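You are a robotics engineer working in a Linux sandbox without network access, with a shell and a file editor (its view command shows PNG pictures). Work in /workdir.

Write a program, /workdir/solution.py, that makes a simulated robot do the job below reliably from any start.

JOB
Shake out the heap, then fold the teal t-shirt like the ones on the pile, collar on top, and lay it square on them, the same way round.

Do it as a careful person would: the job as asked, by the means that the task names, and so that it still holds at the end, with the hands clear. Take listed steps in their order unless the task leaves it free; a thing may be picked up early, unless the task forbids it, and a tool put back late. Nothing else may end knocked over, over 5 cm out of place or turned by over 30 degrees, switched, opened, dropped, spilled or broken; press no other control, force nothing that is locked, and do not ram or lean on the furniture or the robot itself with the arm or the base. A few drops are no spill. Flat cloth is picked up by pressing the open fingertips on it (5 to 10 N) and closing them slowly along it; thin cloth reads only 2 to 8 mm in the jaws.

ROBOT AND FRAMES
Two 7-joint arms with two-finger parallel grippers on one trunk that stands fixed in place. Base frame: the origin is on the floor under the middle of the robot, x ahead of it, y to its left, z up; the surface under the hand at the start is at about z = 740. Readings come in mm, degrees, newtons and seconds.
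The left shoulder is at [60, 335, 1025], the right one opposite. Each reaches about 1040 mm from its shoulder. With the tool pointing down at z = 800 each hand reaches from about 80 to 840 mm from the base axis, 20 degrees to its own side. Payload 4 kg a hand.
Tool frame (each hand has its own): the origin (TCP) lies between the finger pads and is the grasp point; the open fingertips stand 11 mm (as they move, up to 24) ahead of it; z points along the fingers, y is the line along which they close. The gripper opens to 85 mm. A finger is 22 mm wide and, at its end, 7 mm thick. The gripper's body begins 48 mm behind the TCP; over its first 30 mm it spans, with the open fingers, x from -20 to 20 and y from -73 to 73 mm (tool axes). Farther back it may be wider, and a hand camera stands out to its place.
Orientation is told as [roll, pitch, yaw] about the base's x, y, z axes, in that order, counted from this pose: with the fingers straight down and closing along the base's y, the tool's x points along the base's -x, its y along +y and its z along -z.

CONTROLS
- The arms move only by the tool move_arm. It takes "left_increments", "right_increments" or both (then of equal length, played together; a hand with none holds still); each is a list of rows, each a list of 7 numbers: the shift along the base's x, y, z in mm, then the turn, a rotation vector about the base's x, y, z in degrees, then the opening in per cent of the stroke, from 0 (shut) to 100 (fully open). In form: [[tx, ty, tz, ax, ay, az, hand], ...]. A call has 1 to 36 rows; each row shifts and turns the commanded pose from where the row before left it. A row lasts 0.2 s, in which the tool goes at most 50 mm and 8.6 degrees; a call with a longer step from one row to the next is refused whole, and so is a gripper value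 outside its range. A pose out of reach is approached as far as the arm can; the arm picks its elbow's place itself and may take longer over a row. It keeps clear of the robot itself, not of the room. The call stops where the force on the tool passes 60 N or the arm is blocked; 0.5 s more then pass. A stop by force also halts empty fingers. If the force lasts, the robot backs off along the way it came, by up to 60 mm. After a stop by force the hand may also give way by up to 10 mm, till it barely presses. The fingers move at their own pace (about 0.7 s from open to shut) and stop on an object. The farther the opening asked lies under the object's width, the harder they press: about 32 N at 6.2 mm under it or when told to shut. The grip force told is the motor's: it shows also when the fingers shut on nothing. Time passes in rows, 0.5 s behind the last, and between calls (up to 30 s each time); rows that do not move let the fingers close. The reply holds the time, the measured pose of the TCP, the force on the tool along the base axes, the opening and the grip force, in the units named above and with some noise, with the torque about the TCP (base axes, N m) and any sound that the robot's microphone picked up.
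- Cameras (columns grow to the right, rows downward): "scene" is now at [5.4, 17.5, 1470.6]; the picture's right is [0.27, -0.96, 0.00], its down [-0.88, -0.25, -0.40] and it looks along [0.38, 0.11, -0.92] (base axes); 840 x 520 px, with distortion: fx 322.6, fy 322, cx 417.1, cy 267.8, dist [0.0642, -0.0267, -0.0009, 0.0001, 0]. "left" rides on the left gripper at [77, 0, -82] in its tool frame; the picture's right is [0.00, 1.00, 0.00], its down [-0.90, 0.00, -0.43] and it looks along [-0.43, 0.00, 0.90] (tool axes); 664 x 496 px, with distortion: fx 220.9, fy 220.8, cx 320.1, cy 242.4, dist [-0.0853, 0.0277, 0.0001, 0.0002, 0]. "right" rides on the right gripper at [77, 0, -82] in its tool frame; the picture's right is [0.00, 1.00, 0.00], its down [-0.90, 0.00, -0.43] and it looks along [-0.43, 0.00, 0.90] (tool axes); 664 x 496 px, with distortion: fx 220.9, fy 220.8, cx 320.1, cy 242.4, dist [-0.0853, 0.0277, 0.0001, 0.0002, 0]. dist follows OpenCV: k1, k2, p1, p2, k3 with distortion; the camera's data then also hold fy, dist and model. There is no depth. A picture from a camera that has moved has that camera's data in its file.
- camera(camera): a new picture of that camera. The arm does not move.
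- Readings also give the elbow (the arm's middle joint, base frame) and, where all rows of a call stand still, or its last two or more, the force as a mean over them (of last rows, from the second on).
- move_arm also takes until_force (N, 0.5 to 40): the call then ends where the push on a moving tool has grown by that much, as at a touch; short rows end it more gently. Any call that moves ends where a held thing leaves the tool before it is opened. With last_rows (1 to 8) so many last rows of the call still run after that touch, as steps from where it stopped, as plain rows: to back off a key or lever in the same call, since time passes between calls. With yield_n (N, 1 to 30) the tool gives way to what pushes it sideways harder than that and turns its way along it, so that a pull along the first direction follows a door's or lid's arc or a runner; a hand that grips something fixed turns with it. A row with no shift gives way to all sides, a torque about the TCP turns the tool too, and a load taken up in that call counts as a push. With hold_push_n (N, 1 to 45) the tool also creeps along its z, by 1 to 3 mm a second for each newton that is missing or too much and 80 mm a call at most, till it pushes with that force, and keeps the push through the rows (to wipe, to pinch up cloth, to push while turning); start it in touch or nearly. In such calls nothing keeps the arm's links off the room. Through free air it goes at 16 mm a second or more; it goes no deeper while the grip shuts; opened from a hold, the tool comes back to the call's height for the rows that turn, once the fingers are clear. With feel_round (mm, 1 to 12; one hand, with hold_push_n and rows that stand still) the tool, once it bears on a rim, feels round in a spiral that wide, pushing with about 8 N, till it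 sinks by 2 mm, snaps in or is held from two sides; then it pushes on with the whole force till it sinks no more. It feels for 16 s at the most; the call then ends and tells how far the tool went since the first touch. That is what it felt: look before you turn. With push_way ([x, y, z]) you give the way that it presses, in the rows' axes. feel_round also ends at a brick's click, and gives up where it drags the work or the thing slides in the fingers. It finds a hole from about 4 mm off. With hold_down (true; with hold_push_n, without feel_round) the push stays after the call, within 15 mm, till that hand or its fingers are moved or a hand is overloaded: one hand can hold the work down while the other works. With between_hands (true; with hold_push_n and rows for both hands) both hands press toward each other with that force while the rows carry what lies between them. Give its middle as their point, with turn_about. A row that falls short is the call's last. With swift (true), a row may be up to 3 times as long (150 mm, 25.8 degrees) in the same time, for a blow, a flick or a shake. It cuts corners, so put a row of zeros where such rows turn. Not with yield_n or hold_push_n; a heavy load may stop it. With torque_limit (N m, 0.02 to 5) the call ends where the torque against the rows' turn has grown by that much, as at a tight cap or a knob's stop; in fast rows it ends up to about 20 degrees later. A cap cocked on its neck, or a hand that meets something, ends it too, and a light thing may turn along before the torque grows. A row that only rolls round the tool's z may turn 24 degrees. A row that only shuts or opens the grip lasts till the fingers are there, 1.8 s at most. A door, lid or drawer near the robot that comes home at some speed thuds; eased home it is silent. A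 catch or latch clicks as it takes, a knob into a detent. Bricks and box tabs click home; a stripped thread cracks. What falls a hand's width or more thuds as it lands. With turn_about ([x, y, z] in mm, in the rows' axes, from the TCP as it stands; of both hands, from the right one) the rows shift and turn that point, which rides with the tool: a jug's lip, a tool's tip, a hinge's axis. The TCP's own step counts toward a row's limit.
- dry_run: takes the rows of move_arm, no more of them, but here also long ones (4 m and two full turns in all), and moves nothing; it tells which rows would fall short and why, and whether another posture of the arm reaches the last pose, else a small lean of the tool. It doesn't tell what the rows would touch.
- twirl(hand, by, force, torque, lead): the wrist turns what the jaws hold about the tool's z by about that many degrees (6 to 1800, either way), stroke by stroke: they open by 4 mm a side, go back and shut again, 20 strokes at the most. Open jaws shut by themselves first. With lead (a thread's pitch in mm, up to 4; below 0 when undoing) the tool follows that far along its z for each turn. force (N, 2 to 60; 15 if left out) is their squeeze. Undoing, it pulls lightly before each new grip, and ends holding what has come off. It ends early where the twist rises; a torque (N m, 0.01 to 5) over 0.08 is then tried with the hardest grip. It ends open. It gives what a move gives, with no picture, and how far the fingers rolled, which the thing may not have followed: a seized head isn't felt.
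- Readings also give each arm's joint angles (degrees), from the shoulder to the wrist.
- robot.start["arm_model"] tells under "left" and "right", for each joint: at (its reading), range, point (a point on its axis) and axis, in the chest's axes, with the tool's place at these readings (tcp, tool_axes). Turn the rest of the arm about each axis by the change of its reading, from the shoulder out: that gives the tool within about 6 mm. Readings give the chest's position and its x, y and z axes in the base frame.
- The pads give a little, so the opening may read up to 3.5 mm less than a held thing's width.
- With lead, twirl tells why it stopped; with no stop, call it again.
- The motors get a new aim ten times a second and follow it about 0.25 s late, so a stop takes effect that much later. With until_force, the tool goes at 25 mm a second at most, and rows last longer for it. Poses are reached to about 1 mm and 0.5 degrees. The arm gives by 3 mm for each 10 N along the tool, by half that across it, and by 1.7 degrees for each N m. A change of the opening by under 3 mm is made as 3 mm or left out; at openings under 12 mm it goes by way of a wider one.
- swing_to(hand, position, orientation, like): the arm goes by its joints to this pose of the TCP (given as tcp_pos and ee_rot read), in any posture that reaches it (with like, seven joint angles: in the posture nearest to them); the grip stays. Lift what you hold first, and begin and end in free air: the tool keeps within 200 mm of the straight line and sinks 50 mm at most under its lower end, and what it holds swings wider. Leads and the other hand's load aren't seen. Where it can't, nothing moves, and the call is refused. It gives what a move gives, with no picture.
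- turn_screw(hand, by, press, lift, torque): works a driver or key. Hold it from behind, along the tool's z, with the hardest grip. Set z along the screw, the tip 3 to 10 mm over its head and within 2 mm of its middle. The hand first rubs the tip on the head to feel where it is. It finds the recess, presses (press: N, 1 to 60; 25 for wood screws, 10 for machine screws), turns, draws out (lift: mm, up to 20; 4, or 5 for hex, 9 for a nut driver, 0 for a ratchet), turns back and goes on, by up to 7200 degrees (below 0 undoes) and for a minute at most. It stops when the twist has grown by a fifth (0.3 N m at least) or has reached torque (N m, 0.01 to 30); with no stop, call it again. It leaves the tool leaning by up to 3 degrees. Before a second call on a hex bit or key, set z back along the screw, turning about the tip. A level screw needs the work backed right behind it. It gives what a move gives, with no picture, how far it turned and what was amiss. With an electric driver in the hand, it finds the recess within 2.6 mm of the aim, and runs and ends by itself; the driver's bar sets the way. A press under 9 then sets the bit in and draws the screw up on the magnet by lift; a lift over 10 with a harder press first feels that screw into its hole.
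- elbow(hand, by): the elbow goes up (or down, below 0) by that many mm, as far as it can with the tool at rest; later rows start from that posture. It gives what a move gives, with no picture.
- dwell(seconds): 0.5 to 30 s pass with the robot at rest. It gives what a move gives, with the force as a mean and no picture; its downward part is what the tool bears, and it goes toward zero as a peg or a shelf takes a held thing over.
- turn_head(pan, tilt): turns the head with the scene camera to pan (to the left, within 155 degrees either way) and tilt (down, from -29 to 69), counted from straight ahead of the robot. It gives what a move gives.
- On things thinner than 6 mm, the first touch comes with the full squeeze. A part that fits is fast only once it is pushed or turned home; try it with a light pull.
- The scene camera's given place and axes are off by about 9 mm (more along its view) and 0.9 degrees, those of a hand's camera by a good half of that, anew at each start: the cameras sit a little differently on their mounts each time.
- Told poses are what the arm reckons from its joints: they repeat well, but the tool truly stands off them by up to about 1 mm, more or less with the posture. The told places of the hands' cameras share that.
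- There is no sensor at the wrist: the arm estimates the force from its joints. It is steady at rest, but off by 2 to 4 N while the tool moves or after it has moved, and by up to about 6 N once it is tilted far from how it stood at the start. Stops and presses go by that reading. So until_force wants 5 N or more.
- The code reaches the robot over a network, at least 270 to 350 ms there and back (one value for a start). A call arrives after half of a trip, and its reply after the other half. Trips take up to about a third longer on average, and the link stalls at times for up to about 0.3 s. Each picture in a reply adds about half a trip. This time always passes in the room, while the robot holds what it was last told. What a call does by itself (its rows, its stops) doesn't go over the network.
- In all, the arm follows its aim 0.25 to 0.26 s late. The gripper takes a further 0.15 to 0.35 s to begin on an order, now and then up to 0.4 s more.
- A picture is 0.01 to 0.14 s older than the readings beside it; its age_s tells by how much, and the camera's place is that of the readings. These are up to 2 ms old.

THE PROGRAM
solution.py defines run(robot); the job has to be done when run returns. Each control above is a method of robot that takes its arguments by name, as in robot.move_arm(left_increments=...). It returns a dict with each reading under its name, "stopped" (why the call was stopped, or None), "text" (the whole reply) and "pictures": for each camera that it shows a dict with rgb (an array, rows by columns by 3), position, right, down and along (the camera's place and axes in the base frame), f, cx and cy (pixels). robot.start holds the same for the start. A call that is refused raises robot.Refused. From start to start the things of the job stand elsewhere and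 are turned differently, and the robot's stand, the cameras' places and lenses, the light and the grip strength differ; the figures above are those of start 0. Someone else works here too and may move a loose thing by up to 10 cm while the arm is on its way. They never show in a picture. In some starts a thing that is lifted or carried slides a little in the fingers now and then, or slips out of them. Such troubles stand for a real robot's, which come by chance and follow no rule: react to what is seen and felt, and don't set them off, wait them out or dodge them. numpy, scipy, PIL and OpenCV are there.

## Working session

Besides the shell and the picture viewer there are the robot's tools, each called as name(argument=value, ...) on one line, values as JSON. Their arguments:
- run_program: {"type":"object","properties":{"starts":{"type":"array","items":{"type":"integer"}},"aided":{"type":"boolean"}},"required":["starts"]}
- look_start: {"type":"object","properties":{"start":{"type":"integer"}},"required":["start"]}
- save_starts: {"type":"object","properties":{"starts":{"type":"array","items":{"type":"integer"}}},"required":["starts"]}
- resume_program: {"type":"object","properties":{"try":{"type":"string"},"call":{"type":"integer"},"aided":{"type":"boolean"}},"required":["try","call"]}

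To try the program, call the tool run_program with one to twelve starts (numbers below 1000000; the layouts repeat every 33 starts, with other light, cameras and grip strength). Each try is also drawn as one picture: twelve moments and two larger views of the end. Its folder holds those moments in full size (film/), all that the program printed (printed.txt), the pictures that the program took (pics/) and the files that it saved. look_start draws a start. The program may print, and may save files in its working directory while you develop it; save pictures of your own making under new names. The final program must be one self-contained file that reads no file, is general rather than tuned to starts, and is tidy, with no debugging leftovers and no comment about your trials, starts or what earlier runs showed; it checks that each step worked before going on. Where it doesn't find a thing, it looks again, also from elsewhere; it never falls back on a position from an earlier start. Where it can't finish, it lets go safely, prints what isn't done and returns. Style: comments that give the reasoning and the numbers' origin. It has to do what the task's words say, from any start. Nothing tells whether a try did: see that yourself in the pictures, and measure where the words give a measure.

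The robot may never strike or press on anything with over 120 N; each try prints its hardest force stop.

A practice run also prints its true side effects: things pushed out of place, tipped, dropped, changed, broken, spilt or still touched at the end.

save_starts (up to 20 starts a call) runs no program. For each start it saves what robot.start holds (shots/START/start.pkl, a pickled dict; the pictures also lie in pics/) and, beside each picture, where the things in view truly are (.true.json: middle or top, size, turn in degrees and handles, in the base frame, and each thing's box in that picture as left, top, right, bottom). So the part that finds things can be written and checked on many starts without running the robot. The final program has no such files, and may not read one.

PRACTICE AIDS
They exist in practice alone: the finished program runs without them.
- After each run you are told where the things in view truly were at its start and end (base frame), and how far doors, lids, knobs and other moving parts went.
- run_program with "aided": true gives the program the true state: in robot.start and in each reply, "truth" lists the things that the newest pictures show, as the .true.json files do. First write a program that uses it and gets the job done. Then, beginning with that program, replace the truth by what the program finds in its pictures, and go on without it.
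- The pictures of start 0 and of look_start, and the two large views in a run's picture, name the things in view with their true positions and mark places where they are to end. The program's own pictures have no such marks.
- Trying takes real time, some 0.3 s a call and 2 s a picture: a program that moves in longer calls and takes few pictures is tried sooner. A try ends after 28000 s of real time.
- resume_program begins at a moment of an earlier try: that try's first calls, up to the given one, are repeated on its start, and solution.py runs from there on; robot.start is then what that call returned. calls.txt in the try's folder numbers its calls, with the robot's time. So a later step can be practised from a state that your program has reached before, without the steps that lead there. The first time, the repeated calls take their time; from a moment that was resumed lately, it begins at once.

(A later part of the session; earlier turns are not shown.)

```bash
cd /workdir/dev; wc -l src/*.py; diff -r src old/v057 | head; cat src/a_head.py src/b_eyes.py
```

```text
   81 src/a_head.py
  234 src/b_eyes.py
  222 src/c_arms.py
  168 src/d_scene.py
  488 src/e_job.py
 1193 total
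Only in old/v057: solution.final
"""Shake out the teal t-shirt, fold it like those on the pile and lay it on them.

A shirt that is drawn down onto the table from the hanging state lands on the
side that faces the way of the hands.  The job uses that twice:
  1. Lift by the shoulders, shake, and draw the shirt down toward the robot:
     it lies smooth and face down, its collar near.  A heap that hides the
     shoulders is first hung from its ends until they show.
  2. Fold both sides in to the pile's width, then the hem up to the shoulders.
  3. Lift the packet by its fold and draw it onto the pile, toward the robot
     again: it lies face up, its collar far, like the others.
Lengths are in mm, angles in degrees, forces in newtons, all in the base frame.
"""
from collections import namedtuple
from contextlib import suppress

import cv2
import numpy as np
from scipy import ndimage
from scipy.optimize import least_squares
from scipy.spatial import cKDTree
from scipy.spatial.distance import cdist
from scipy.spatial.transform import Rotation

HANDS = ('left', 'right')
OTHER = {'left': 'right', 'right': 'left'}
SIDE = {'left': 1, 'right': -1}     # the sign of y on each hand's own side
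TABLE = 740.0                       # height of the table, as the robot is described
CLOTH = TABLE + 2                   # the outline of a shirt that lies flat on it


def mirrored(half):
    """A whole outline from its half on the side of positive v."""
    return np.array(half + [(u, -v) for u, v in reversed(half) if v], float)


# Outlines as (u, v): u runs toward the collar, v across.  Both were measured in
# top views: the open shirt from its hem, a shirt of the pile from its middle.
HEM_CORNER, SLEEVE_TIP, SHOULDER, NECK = (0, 166), (339, 260), (384, 190), (435, 0)
OPEN_SHIRT = mirrored([HEM_CORNER, (263, 167), (250, 204), SLEEVE_TIP, SHOULDER, (397, 168),
                       (437, 72), (450, 54), (439, 31), NECK])
FOLDED_SHIRT = mirrored([(-112, 0), (-109, 70), (-100, 84), (-15, 91), (85, 91), (99, 63),
                         (109, 51), (102, 28), (98, 0)])
SLOPE = 28      # of the shoulders in that outline
OPEN = 45       # a shirt whose outline strays less than this has pleats, but no part tucked away


class Failed(Exception):
    """A step did not work; the message tells what was seen or felt."""


class Blocked(Exception):
    """A move was stopped by force.  The job is begun again only once after that, so that the
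    arm does not keep pushing against whatever it may have met."""


def unit(angle):
    return np.array([np.cos(np.radians(angle)), np.sin(np.radians(angle))])


def heading(vector):
    return np.degrees(np.arctan2(vector[1], vector[0]))


def nearest_turn(angle, to, period=360):
    return to + (angle - to + period / 2) % period - period / 2


class Frame(namedtuple('Frame', 'origin angle')):
    """Axes (u, v) in the plane of the table; u points along the angle."""

    @property
    def axes(self):
        return np.array([unit(self.angle), unit(self.angle + 90)])

    def to_base(self, uv):
        return self.origin + np.asarray(uv, float) @ self.axes

    def to_own(self, xy):
        return (np.asarray(xy, float) - self.origin) @ self.axes.T


# ------------------------------------------------------------------ seeing

# Pictures are resampled to top views with 1 mm cells, rows along y and columns
# along x, over all that the hands can reach on the table.
CORNER, CELLS = np.array([120, -780]), (1400, 800)

Camera = namedtuple('Camera', 'position axes')      # axes: right, down, along
View = namedtuple('View', 'teal pink bare light')   # three masks and the log brightness


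def cells(points):
    """Row and column of each point in a top view."""
    index = np.round(np.asarray(points) - CORNER).astype(int)
    return np.clip(index[..., 1], 0, CELLS[0] - 1), np.clip(index[..., 0], 0, CELLS[1] - 1)


def points_of(mask):
    return np.argwhere(mask)[:, ::-1] + CORNER


def middle_of(mask):
    if not mask.any():
        raise Failed('what was looked for is not in the picture')
    return points_of(mask).mean(axis=0)


def breadth(values):
    """The range of evenly spread values, unmoved by a few strays."""
    return np.ptp(np.percentile(values, [2, 98])) / 0.96


def painted(polygon):
    mask = np.zeros(CELLS, np.uint8)
    return cv2.fillPoly(mask, [np.round(polygon - CORNER).astype(np.int32)], 1) > 0


def clearance(mask):
    """For each cell its distance from the nearest cell outside the mask."""
    return cv2.distanceTransform(mask.astype(np.uint8), cv2.DIST_L2, cv2.DIST_MASK_PRECISE)


def grown(mask, by):
    return clearance(~mask) <= by


def outline(mask):
    """The points round the largest patch of a mask, in order."""
    contours, _ = cv2.findContours(mask.astype(np.uint8), cv2.RETR_EXTERNAL,
                                   cv2.CHAIN_APPROX_NONE)
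    if not contours:
        return np.zeros((0, 2))
    return max(contours, key=cv2.contourArea)[:, 0] + CORNER.astype(float)


def solid(mask):
    """The largest patch with its holes (a print, a highlight) filled."""
    edge = outline(mask)
    return painted(edge) if len(edge) else mask


def dense(polygon):
    """Points along the sides of a polygon, 1 mm apart."""
    return np.concatenate([np.linspace(a, b, int(np.linalg.norm(b - a)) + 1, endpoint=False)
                           for a, b in zip(polygon, np.roll(polygon, -1, axis=0))])


def fit_outline(mask, shape, angles):
    """Lays a known shape on a patch, trying each of the angles as a beginning.

    Returns its frame and the misfit: how far either outline strays from the
    other, leaving out the worst 2 % (tips of corners, specks).
    """
    edge, model = outline(mask), dense(shape)
    tree, middle = cKDTree(model), middle_of(mask)
    moments = cv2.moments(shape.astype(np.float32))
    own_middle = np.array([moments['m10'], moments['m01']]) / moments['m00']

    def distances(pose):
        return tree.query(Frame(pose[:2], pose[2]).to_own(edge[::4]))[0]

    guesses = [np.array([*(middle - Frame(0, a).to_base(own_middle)), a]) for a in angles]
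    guesses.sort(key=lambda pose: distances(pose).mean())
    best = min((least_squares(distances, guess, loss='soft_l1', f_scale=3, max_nfev=30,
                              x_scale=[1, 1, 0.3]) for guess in guesses[:4]),
               key=lambda result: result.cost)
    frame = Frame(best.x[:2], nearest_turn(best.x[2], 0))
    missing = cKDTree(edge).query(frame.to_base(model[::4]))[0]
    return frame, max(np.percentile(distances(best.x), 98), np.percentile(missing, 98))


def fit_part(mask, first, last):
    """Slides the open shirt's outline from point first to point last along a patch's outline.

    Returns the shirt's frame where that stretch fits best, and its root mean square distance.
    """
    def evenly(polygon):
        """As complex numbers, anticlockwise."""
        turning = cv2.contourArea(np.float32(polygon), oriented=True)
        return (dense(polygon if turning > 0 else polygon[::-1]) @ [1, 1j])[::4]

    edge = evenly(cv2.approxPolyDP(np.float32(outline(mask)), 2, True)[:, 0])
    model = evenly(OPEN_SHIRT)
    model = np.roll(model, -np.abs(model - complex(*first)).argmin())
    model = model[:np.abs(model - complex(*last)).argmin() + 1]
    stretches = edge.take(np.add.outer(np.arange(len(edge)), np.arange(len(model))), mode='wrap')
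    turns = np.exp(1j * np.angle(stretches @ (model - model.mean()).conj()))
    origins = stretches - np.outer(turns, model)
    best = origins.std(axis=1).argmin()
    origin = origins[best].mean()
    frame = Frame(np.array([origin.real, origin.imag]), np.angle(turns[best], deg=True))
    return frame, origins[best].std()


def told_camera(picture):
    return Camera(np.array(picture['position'], float),
                  np.array([picture[key] for key in ('right', 'down', 'along')], float))


def remounted(camera, error):
    """The camera shifted and turned in its own axes by the six numbers of error."""
    turn = Rotation.from_rotvec(error[3:], degrees=True).as_matrix()
    return Camera(camera.position + error[:3] @ camera.axes, turn.T @ camera.axes)


def same_pixel(points, first, second):
    """What the second camera sees on flat cloth where the first sees these points."""
    sights = np.c_[points, np.full(len(points), CLOTH)] - first.position
    rays = sights @ first.axes.T @ second.axes
    return second.position[:2] + rays[:, :2] * ((CLOTH - second.position[2]) / rays[:, 2:])


class Eyes:
    """Turns pictures into top views of what is teal, pink and bare table."""

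    def __init__(self, robot):
        self.robot = robot
        self.error = {name: np.zeros(6) for name in HANDS + ('scene',)}
        self.tint = {}

    def take(self, name):
        return dict(self.robot.camera(camera=name)['pictures'][name], name=name)

    def camera(self, picture):
        return remounted(told_camera(picture), self.error[picture['name']])

    def top_view(self, picture, height):
        """The picture as it falls on the level plane at this height; black where unseen."""
        camera = self.camera(picture)
        y, x = np.ogrid[:CELLS[0], :CELLS[1]]
        offset = np.array([*CORNER, height]) - camera.position
        right, down, along = [np.float32(axis[0] * x) + np.float32(axis[1] * y + axis @ offset)
                              for axis in camera.axes]
        along = np.maximum(along, 1)
        a, b = right / along, down / along
        r2 = np.minimum(a * a + b * b, 4)       # the lens model holds only within the picture
        k1, k2, p1, p2, k3 = map(float, picture['dist'])
        gain = 1 + r2 * (k1 + r2 * (k2 + r2 * k3))
        column = picture['f'] * (a * gain + 2 * p1 * a * b + p2 * (r2 + 2 * a * a)) + picture['cx']
        row = picture['fy'] * (b * gain + p1 * (r2 + 2 * b * b) + 2 * p2 * a * b) + picture['cy']
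        column[r2 >= 4] = -9
        top = cv2.remap(np.asarray(picture['rgb']), np.float32(column), np.float32(row),
                        cv2.INTER_LINEAR)
        return cv2.GaussianBlur(np.float32(top), (0, 0), 1.2)

    def view(self, picture, height=CLOTH):
        """Colours are told by log(R/G) and log(B/G) less those of the table, which
        neither shadows nor a colour cast change: teal has (-0.93, 0.13), pink
        (0.37, 0.17), the wood round the table about (0.5, -0.6).
        """
        rgb = self.top_view(picture, height)
        light = np.log(rgb.mean(axis=2) + 8)
        red, blue = [np.log((rgb[..., k] + 4) / (rgb[..., 1] + 4)) for k in (0, 2)]
        # The table is the brightest thing within the middle of the hands' reach.
        usable = painted(np.array([(260, -480), (760, -480), (760, 300), (260, 300)]))
        usable &= rgb.min(axis=2) > 8
        if not usable.any():
            raise Failed('the table is not in the picture')
        usable &= light >= np.percentile(light[usable], 50)
        if picture['name'] not in self.tint:
            table = usable & (red > -0.3)
            self.tint[picture['name']] = np.median(red[table]), np.median(blue[table])
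        red, blue = red - self.tint[picture['name']][0], blue - self.tint[picture['name']][1]
        level = np.median(light[usable])
        lit = light > level - 1.7               # darker still, colour is mostly grain
        # A pixel half teal and half table reads -0.33.  Pink whose red is clipped
        # by overexposure still reads more than 0.08.
        teal = lit & (red < -0.33) & (blue > -0.25)
        pink = lit & (blue > -0.05) & (red > np.where(rgb[..., 0] > 250, 0.08, 0.17))
        bare = (light > level - 1.0) & (np.abs(red) < 0.2) & (blue > -0.35) & ~pink
        speck = np.ones((4, 4), np.uint8)
        teal, pink = [ndimage.binary_opening(mask, speck) for mask in (teal, pink)]
        return View(teal, pink, bare, light)

    def calibrate(self, scene, others):
        """Finds how each camera sits on its mount, from the shirt's outline in all pictures.

        A hand's camera is seen from several turns of the hand, so its own error
        cannot hide.  Returns how far the outlines still lie apart (the median).
        """
        for error in self.error.values():
            error[:] = 0
        teal = solid(self.view(scene).teal)
        depth = cv2.GaussianBlur(clearance(teal) - clearance(~teal), (0, 0), 1) - 0.5
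        edges = []
        for picture in others:
            view = self.view(picture)
            edge = outline(view.teal)[::5]
            # Where no table adjoins, the edge is that of a finger or of the picture.
            edges.append(edge[grown(view.bare, 5)[cells(edge)]])
        # The stated size of the mounts' errors: three shifts, then three turns.
        spread = {name: np.repeat([9, 0.9] if name == 'scene' else [5, 0.5], 3)
                  for name in self.error}

        def errors(scaled):
            return {name: part * spread[name] for name, part in zip(spread, scaled.reshape(-1, 6))}

        def misses(scaled):
            error, told_scene, found = errors(scaled), told_camera(scene), []
            for picture, edge in zip(others, edges):
                told = told_camera(picture)
                true = same_pixel(edge, told, remounted(told, error[picture['name']]))
                seen = same_pixel(true, remounted(told_scene, error['scene']), told_scene)
                found.append(ndimage.map_coordinates(depth, (seen - CORNER).T[::-1],
                                                     order=1, mode='nearest', output=float))
            return np.concatenate(found)

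        scaled = np.zeros(18)
        for tolerance in (8, 1.5):              # first pull the outlines together, then refine
            scaled = least_squares(lambda s: np.r_[misses(s), 2 * s], scaled, loss='soft_l1',
                                   f_scale=tolerance, max_nfev=40).x
        self.error = errors(scaled)
        return np.median(np.abs(misses(scaled)))
```

```bash
cd /workdir/dev; cat src/c_arms.py src/d_scene.py
```

```text
# ------------------------------------------------------------------ moving

TIPS = 22           # the nearly shut fingertips stand this far ahead of the TCP
STROKE = 85.0       # the gripper's full opening
AJAR = 36           # the opening between grips
# Joint angles of a parked arm, by the arm's model: with the elbow on top, and swung out by 40.
ELBOW_UP, ELBOW_OUT = [18, 21, 0, 77, 0, 82, -17], [-19, 35, -66, 76, 31, 89, -44]

# tips: the point between the fingertips.  yaw: the turn about the vertical, counted
# on past a full turn the way the last joint can go: up to 300 on the left, -300 on
# the right.  lean: a level vector toward which the fingers are tipped.  gap: the opening.
Pose = namedtuple('Pose', 'tips yaw lean gap')


def pose(xy, z, yaw, lean=(0, 0), gap=0):
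    return Pose(np.array([xy[0], xy[1], z], float), yaw, np.array(lean, float), gap)


def shifted(start, by, **changes):
    return start._replace(tips=start.tips + by, **changes)


def between(first, second, part):
    """The pose after this part of the way; the fingers have the second opening at once."""
    return Pose(*[a + (b - a) * part for a, b in zip(first[:3], second[:3])], second.gap)


def turn_of(yaw, lean):
    return (Rotation.from_rotvec([lean[1], -lean[0], 0], degrees=True)
            * Rotation.from_euler('z', yaw, degrees=True))


def behind_tips(target, by):
    return target.tips + turn_of(0, target.lean).apply([0, 0, by])


def crosses(hand, target):
    """Whether the pose lies so far on the other side that the arm passes under the other."""
    return SIDE[hand] * target.tips[1] < -100


def row_between(first, second):
    turn = turn_of(second.yaw, second.lean) * turn_of(first.yaw, first.lean).inv()
    return [*(behind_tips(second, TIPS) - behind_tips(first, TIPS)),
            *turn.as_rotvec(degrees=True), 100 * second.gap / STROKE]


class Arms:
    """Moves both hands through poses and checks that they arrive."""

    def __init__(self, robot):
        self.robot, self.last = robot, robot.start
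        self.gap = {hand: robot.start[hand + '_finger_gap'] for hand in HANDS}
        chest, axes = np.array(robot.start['chest position']), np.array(robot.start['chest axes'])
        model = {hand: robot.start['arm_model'][hand] for hand in HANDS}
        self.shoulder = {hand: chest + model[hand]['point'][1] @ axes for hand in HANDS}
        _, shoulder, _, elbow, _, wrist, _ = np.array(model['left']['point'])
        self.hand_length = np.linalg.norm(wrist - model['left']['tcp']) + TIPS
        # From shoulder to wrist with the elbow bent by 138 and by 30 degrees.  Nearer to its
        # limit of 145 the arm swings the elbow out, against the wall.
        upper, fore = np.linalg.norm(elbow - shoulder), np.linalg.norm(wrist - elbow)
        self.nearest, self.farthest = [np.linalg.norm(upper * unit(0) + fore * unit(bend))
                                       for bend in (138, 30)]

    def pose(self, hand):
        """Where the hand is by the last reading, with the opening last asked of it."""
        turn = Rotation.from_euler('xyz', self.last[hand + '_ee_rot'], degrees=True)
        fingers = turn.apply([0, 0, -1])
        lean = unit(heading(fingers)) * np.degrees(np.arccos(np.clip(-fingers[2], -1, 1)))
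        yaw = (turn_of(0, lean).inv() * turn).as_rotvec(degrees=True)[2]
        # The last joint reads 0 with the camera on the far side, at a yaw of half a turn.
        yaw = nearest_turn(yaw, SIDE[hand] * (180 - self.last[hand + '_joint angles'][6]))
        return Pose(self.last[hand + '_tcp_pos'] + TIPS * fingers, yaw, lean, self.gap[hand])

    def holds(self, hand):
        """Shut fingers read 0 when empty and 2 mm or more on cloth."""
        return self.gap[hand] == 0 and self.last[hand + '_finger_gap'] > 0.8

    def within_reach(self, hand, target):
        """The pose, with the fingers tipped from or to the shoulder as far as the reach needs."""
        away = unit(heading(target.tips - self.shoulder[hand]))
        for extra in sorted(range(-30, 60), key=abs):
            leaning = target._replace(lean=target.lean + extra * away)
            wrist = behind_tips(leaning, self.hand_length)
            if self.nearest <= np.linalg.norm(wrist - self.shoulder[hand]) <= self.farthest:
                return leaning
        raise Failed(f'{np.round(target.tips)} is out of the {hand} hand\'s reach')

    def play(self, rows, **options):
        increments = {hand + '_increments': np.array(rows[hand], float).tolist() for hand in rows}
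        self.last = self.robot.move_arm(**increments, **options)
        self.gap.update({hand: rows[hand][-1][6] * STROKE / 100 for hand in rows})
        if 'left the tool' in str(self.last['stopped']):
            # Cloth that slides out from under open fingers also stops a move, and does no harm.
            if not all(self.gap[hand] for hand in rows):
                raise Failed('the cloth has slipped out of the fingers')
        elif self.last['stopped']:
            raise Blocked(f'a move was stopped: {self.last["stopped"]}')

    def move(self, *steps, pace=45):
        """Goes through the steps, each a dict of poses by hand, at most pace mm a row."""
        paths = {hand: [self.pose(hand)] for hand in steps[0]}
        for step in steps:
            legs = {hand: (path[-1], self.within_reach(hand, step[hand]))
                    for hand, path in paths.items()}
            # A row may turn the tool by 8.6 degrees.
            count = int(max(max(np.linalg.norm(b.tips - a.tips) / pace,
                                (abs(b.yaw - a.yaw) + np.linalg.norm(b.lean - a.lean)) / 8)
                            for a, b in legs.values())) + 1
            for hand, (a, b) in legs.items():
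                paths[hand] += [between(a, b, k / count) for k in range(1, count + 1)]
        for begin in range(0, len(next(iter(paths.values()))) - 1, 36):     # rows of one call
            parts = {hand: path[begin:begin + 37] for hand, path in paths.items()}
            self.play({hand: list(map(row_between, part, part[1:]))
                       for hand, part in parts.items()})
            if self.last['stopped']:
                return self.move(steps[-1], pace=pace)
            for hand, part in parts.items():
                # A hand that has just pressed comes up to 7 mm short of a lift.
                if np.linalg.norm(self.pose(hand).tips - part[-1].tips) > 15:
                    raise Failed(f'the {hand} hand fell short of {np.round(part[-1].tips)}')

    def carry(self, *steps, pace=45):
        """Moves, and checks that the hands still have the cloth."""
        self.move(*steps, pace=pace)
        for hand in steps[0]:
            if not self.holds(hand):
                raise Failed(f'the {hand} hand has lost the cloth')

    def raise_elbows(self):
        """Over the line from shoulder to wrist an elbow is clear of the walls and of the view."""
        for hand in HANDS:
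            self.last = self.robot.elbow(hand=hand, by=200)

    def parked(self, hand, yaw=None):
        """High enough to lie behind the table in the scene picture, and near enough to the
        middle for the camera to swing round."""
        return pose((500, SIDE[hand] * 190), TABLE + 300,
                    self.pose(hand).yaw if yaw is None else yaw, gap=AJAR)

    def park(self, turn=None):
        """Parks both hands; then turns each outward to the yaw of this size."""
        self.move({hand: self.parked(hand) for hand in HANDS})
        if turn is not None:
            self.move({hand: self.parked(hand, SIDE[hand] * turn) for hand in HANDS})
        self.raise_elbows()

    def approach(self, targets):
        """Comes to rest 55 mm over the targets.  A hand that crosses to the other side does so
        low, under the other arm, while that one waits higher up."""
        hover = {hand: shifted(target, [0, 0, 55]) for hand, target in targets.items()}
        across = {hand: target for hand, target in hover.items() if crosses(hand, target)}
        waiting = {hand: shifted(target, [0, 0, 130]) for hand, target in hover.items()}
        self.move({**waiting, **{hand: shifted(target, [0, -target.tips[1] + SIDE[hand] * 60, 10])
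                                 for hand, target in across.items()}})
        if across:
            self.move(across)
        self.move(hover)

    def withdraw(self):
        """Lifts both hands off the table and parks them: the way of approach, backward."""
        def at_least(hand, height):
            now = self.pose(hand)
            return shifted(now, [0, 0, max(0, TABLE + height - now.tips[2])])

        self.move({hand: at_least(hand, 60) for hand in HANDS})
        for hand in HANDS:
            now = self.pose(hand)
            if crosses(hand, now) and now.tips[2] < TABLE + 100:
                self.move({hand: shifted(now, [0, -now.tips[1] + SIDE[hand] * 60, 0])})
        self.move({hand: at_least(hand, 180) for hand in HANDS})
        self.park()

    def take_posture(self, hand, like):
        """Brings a parked arm into the posture nearest to these joint angles."""
        self.last = self.robot.swing_to(
            hand=hand, position=behind_tips(self.parked(hand), TIPS).tolist(),
            orientation=[0, 0, 180], like=like)
        if self.last['stopped']:
            raise Blocked(f'the {hand} arm was stopped: {self.last["stopped"]}')

    def press(self, hands, force):
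        """Sets the fingertips down; closing before they bear lets the cloth slip under them."""
        for _ in range(7):
            self.play({hand: [[0] * 6 + [100 * self.gap[hand] / STROKE]] * 4 for hand in hands},
                      hold_push_n=force)
            if all(self.last[hand + '_force'][2] > 0.65 * force for hand in hands):
                return
        raise Failed('the fingertips found no table to press on')

    def stroke(self, shifts, force):
        """Draws the pressed fingertips along the table, 6 mm a row; the cloth goes with them."""
        count = int(max(map(np.linalg.norm, shifts.values())) / 6) + 1
        self.play({hand: [[*by / count, 0, 0, 0, 0, 100 * self.gap[hand] / STROKE]] * count
                   for hand, by in shifts.items()}, hold_push_n=force)

    def lift_off(self, hands):
        """Takes pressed fingertips off the cloth, one hand after the other."""
        for hand in hands:
            self.move({hand: shifted(self.pose(hand), [0, 0, 20])}, pace=11)

    def sweep_shut(self, inward, force):
        """Shuts slowly while each hand follows its outer finger, so that the inner finger
        stands still on the cloth and the outer one scoops up the edge with all its layers."""
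        span = self.gap[next(iter(inward))]
        # Openings under 12 mm go by way of a wider one, so the last step is to shut.
        gaps = [*np.linspace(span, 15, int((span - 15) / 6) + 2), 3, 3, 3]
        self.play({hand: [[*way * (a - b) / 2, 0, 0, 0, 0, 100 * b / STROKE if b > 3 else 0]
                          for a, b in zip(gaps, gaps[1:])] for hand, way in inward.items()},
                  hold_push_n=force)

    def release(self, ways, gap=24, sweep=0):
        """Opens a little and draws off along the held edge, which so falls outward, then up.
        A thick edge stays hooked back until a finger has swept over it."""
        now = {hand: self.pose(hand)._replace(gap=gap) for hand in ways}
        self.move(now, now,
                  *[{hand: shifted(now[hand], [*way * along, up]) for hand, way in ways.items()}
                    for along, up in ((sweep, 2), (sweep + 15, 15), (sweep + 20, 70))], pace=16)

    def open_in_place(self):
        self.robot.move_arm(**{hand + '_increments': [[0] * 6 + [50]] for hand in HANDS})


# ------------------------------------------------------------------ finding things

Table = namedtuple('Table', 'front back left right')
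Pile = namedtuple('Pile', 'frame top width')
Shirt = namedtuple('Shirt', 'frame misfit mask face_up')

TILT = 52           # of the head: the whole table is then in the scene picture
ROUNDING = 8        # a pile shirt's outline is that of its rounded sides, this far under its top


class Scene:
    """Finds the table, the pile and the shirt, and notices when one of them is moved."""

    def __init__(self, robot, arms):
        self.robot, self.arms, self.eyes = robot, arms, Eyes(robot)
        self.table = self.pile = self.last_seen = None

    def survey(self):
        """Calibrates the cameras and finds the table and the pile."""
        self.robot.turn_head(pan=0, tilt=TILT)
        self.arms.park()
        for hand in HANDS:
            self.arms.take_posture(hand, ELBOW_UP)
        for _ in range(3):
            pictures = []
            for turn in (180, 270, 90):
                self.arms.park(turn)
                pictures += [self.eyes.take(hand) for hand in HANDS]
            picture, _ = self.sight('teal', CLOTH)
            # The outlines agree within a millimetre unless the shirt was moved in between.
            if self.eyes.calibrate(picture, pictures) < 2.5:
                break
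        self.find_pile()
        self.find_table(picture)

    def sight(self, colour, height):
        """A scene picture that shows a shirt of this colour, and the colour's mask.  If the
        first picture shows none, the head looks from either side."""
        for pan in (None, -25, 25, 0):
            if pan is not None:
                self.robot.turn_head(pan=pan, tilt=TILT)
            picture = self.eyes.take('scene')
            mask = getattr(self.eyes.view(picture, height), colour)
            if solid(mask).sum() > 10000:       # a quarter of a folded shirt
                return picture, mask
        raise Failed(f'no {colour} t-shirt is in sight')

    def over(self, point):
        """A picture from the right hand, its camera nearly over the point, its fingers aside."""
        self.arms.move({'right': pose(point + [-30, 30], TABLE + 260, -180, gap=AJAR)})
        picture = self.eyes.take('right')
        self.arms.park()
        return picture

    def find_pile(self):
        """Finds the top shirt from afar and from above; the two lines of sight give its height."""
        for _ in range(3):
            height = TABLE + 35
            afar, pink = self.sight('pink', height)
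            above = self.over(middle_of(solid(pink)))
            pictures, middles, slopes = (afar, above), [], []
            for picture in pictures:
                middles.append(middle_of(solid(self.eyes.view(picture, height).pink)))
                sight = np.array([*middles[-1], height]) - self.eyes.camera(picture).position
                slopes.append(sight[:2] / sight[2])
            apart, spread = middles[0] - middles[1], slopes[0] - slopes[1]
            rise = -(apart @ spread) / (spread @ spread)
            height += rise
            mask = solid(self.eyes.view(above, height).pink)
            frame, misfit = fit_outline(mask, FOLDED_SHIRT, range(0, 360, 30))
            self.pile = Pile(frame, height + ROUNDING, breadth(frame.to_own(points_of(mask))[:, 1]))
            # Had the pile been moved between the two pictures, the first would show it elsewhere.
            if misfit < 25 and abs(rise) < 25 and self.pile_stands(afar):
                return
        raise Failed('what is pink on the table does not look like a folded shirt')

    def find_table(self, picture):
        """Finds the table's four edges, three of which are walls that the hands must avoid."""
        def among(values, chosen):
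            if not chosen.any():
                raise Failed('an edge of the table is not in the picture')
            return values[chosen]

        view = self.eyes.view(picture, TABLE)
        top = view.bare | solid(view.teal)
        middle = self.pile.frame.origin[1]
        xs, ys = np.arange(CELLS[1]) + CORNER[0], np.arange(CELLS[0]) + CORNER[1]
        # Dark wood stands behind the table and left of it.  A table that takes the shirt and
        # two hands is at least 550 mm deep.
        back = among(xs, top[np.abs(ys) < 300].mean(axis=0) > 0.6)[-1]
        deep, before = (xs > back - 500) & (xs < back - 50), xs < back - 550
        left = among(ys, (top[:, deep].mean(axis=1) < 0.4) & (ys > 0))[0]
        # The front is the last step up in brightness, coming from the robot.
        light = np.median(view.light[(ys > middle) & (ys < left)], axis=0)
        rise = ndimage.gaussian_filter1d(light, 3, order=1)
        front = among(xs, before & (rise > min(0.025, 0.5 * among(rise, before).max())))[-1] - 4
        # The wall on the right has the table's colour, but a dark seam lies between them.
        # It is looked for beyond the pile, whose corners reach 125 mm from its middle.
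        light = np.median(view.light[:, (xs > front) & (xs < back)], axis=1)
        seam = ndimage.gaussian_filter1d(light, 12) - ndimage.gaussian_filter1d(light, 2)
        beside = (ys < middle - 125) & (ys > middle - 300) & (ys > CORNER[1] + 30)
        self.table = Table(front, back, left, among(ys, beside)[seam[beside].argmax()])

    def lean_off_walls(self, points, yaw, lean=(0, 0)):
        """The lean, enlarged where a hand at one of these points would come within 15 mm of a
        wall.  90 mm up, its camera stands out by 92 mm and its body by up to 60."""
        lean = np.array(lean, float)
        for way, wall in ((0, self.table.back), (90, self.table.left), (-90, -self.table.right)):
            room = wall - 15 - np.max(np.dot(points, unit(way)))
            corner = [max(-92 * unit(yaw) @ unit(way), 60), -90]
            if corner[0] > room:
                needed = next((angle for angle in range(40) if unit(angle) @ corner <= room), 40)
                lean += max(0, needed - lean @ unit(way)) * unit(way)
        return lean

    def pile_outline(self):
        return self.pile.frame.to_base(FOLDED_SHIRT)

    def pile_stands(self, picture):
        """Whether the pile is where it was; if not, its new place is noted.  Arms may hide a part
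        of it, but once moved it shows beyond the 14 mm that its sides add to its outline."""
        pink = solid(self.eyes.view(picture, self.pile.top - ROUNDING).pink)
        if (pink & ~grown(painted(self.pile_outline()), 14)).sum() < 300:
            return True
        angles = self.pile.frame.angle + np.arange(-60, 61, 20)
        frame, misfit = fit_outline(pink, FOLDED_SHIRT, angles)
        if misfit < 25:
            print('The pile was moved.')
            self.pile = self.pile._replace(frame=frame)
        return False

    def find_shirt(self, shape=OPEN_SHIRT, angles=range(0, 360, 20), height=CLOTH):
        """The shirt as it lies now, with the shape fitted to its outline at this height."""
        picture, teal = self.sight('teal', height)
        self.pile_stands(picture)
        self.last_seen, mask = (teal, height), solid(teal)
        # Only the front has a print, a hole of 32 square cm in the teal.
        return Shirt(*fit_outline(mask, shape, angles), mask, (mask & ~teal).sum() > 1000)

    def expect(self, what, shape, tolerance, height=CLOTH):
        """The shirt, which has to lie face down with its collar near and have this shape."""
        shirt = self.find_shirt(shape, (170, 180, 190), height)
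        if shirt.misfit > tolerance:
            raise Failed(f'the shirt strays {shirt.misfit:.0f} mm from the outline of {what}')
        return shirt

    def undisturbed(self):
        """Whether shirt and pile, as far as the arms leave them in view, lie as last seen."""
        picture, (before, height) = self.eyes.take('scene'), self.last_seen
        strayed = self.eyes.view(picture, height).teal & ~grown(before, 7)
        return strayed.sum() < 150 and self.pile_stands(picture)

    def check_on_pile(self):
        """Measures the laid shirt against the pile by the 25 mm that a neat fold may be off."""
        picture = self.over(self.pile.frame.origin)
        teal = self.eyes.view(picture, self.pile.top + 20).teal     # half way up the packet
        mask = solid(teal)
        if (mask & ~teal).sum() < 1000:
            raise Failed('the shirt does not lie face up on the pile')
        edge = self.pile.frame.to_own(outline(mask))
        beyond = np.array([edge.max(axis=0) - FOLDED_SHIRT.max(axis=0),
                           FOLDED_SHIRT.min(axis=0) - edge.min(axis=0)])
        off = max(np.abs(beyond).max(), np.abs(beyond.sum(axis=0)).max())
        if off > 25:
            raise Failed(f'the shirt is {off:.0f} mm off the edges or the size of the pile')
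        return off
```

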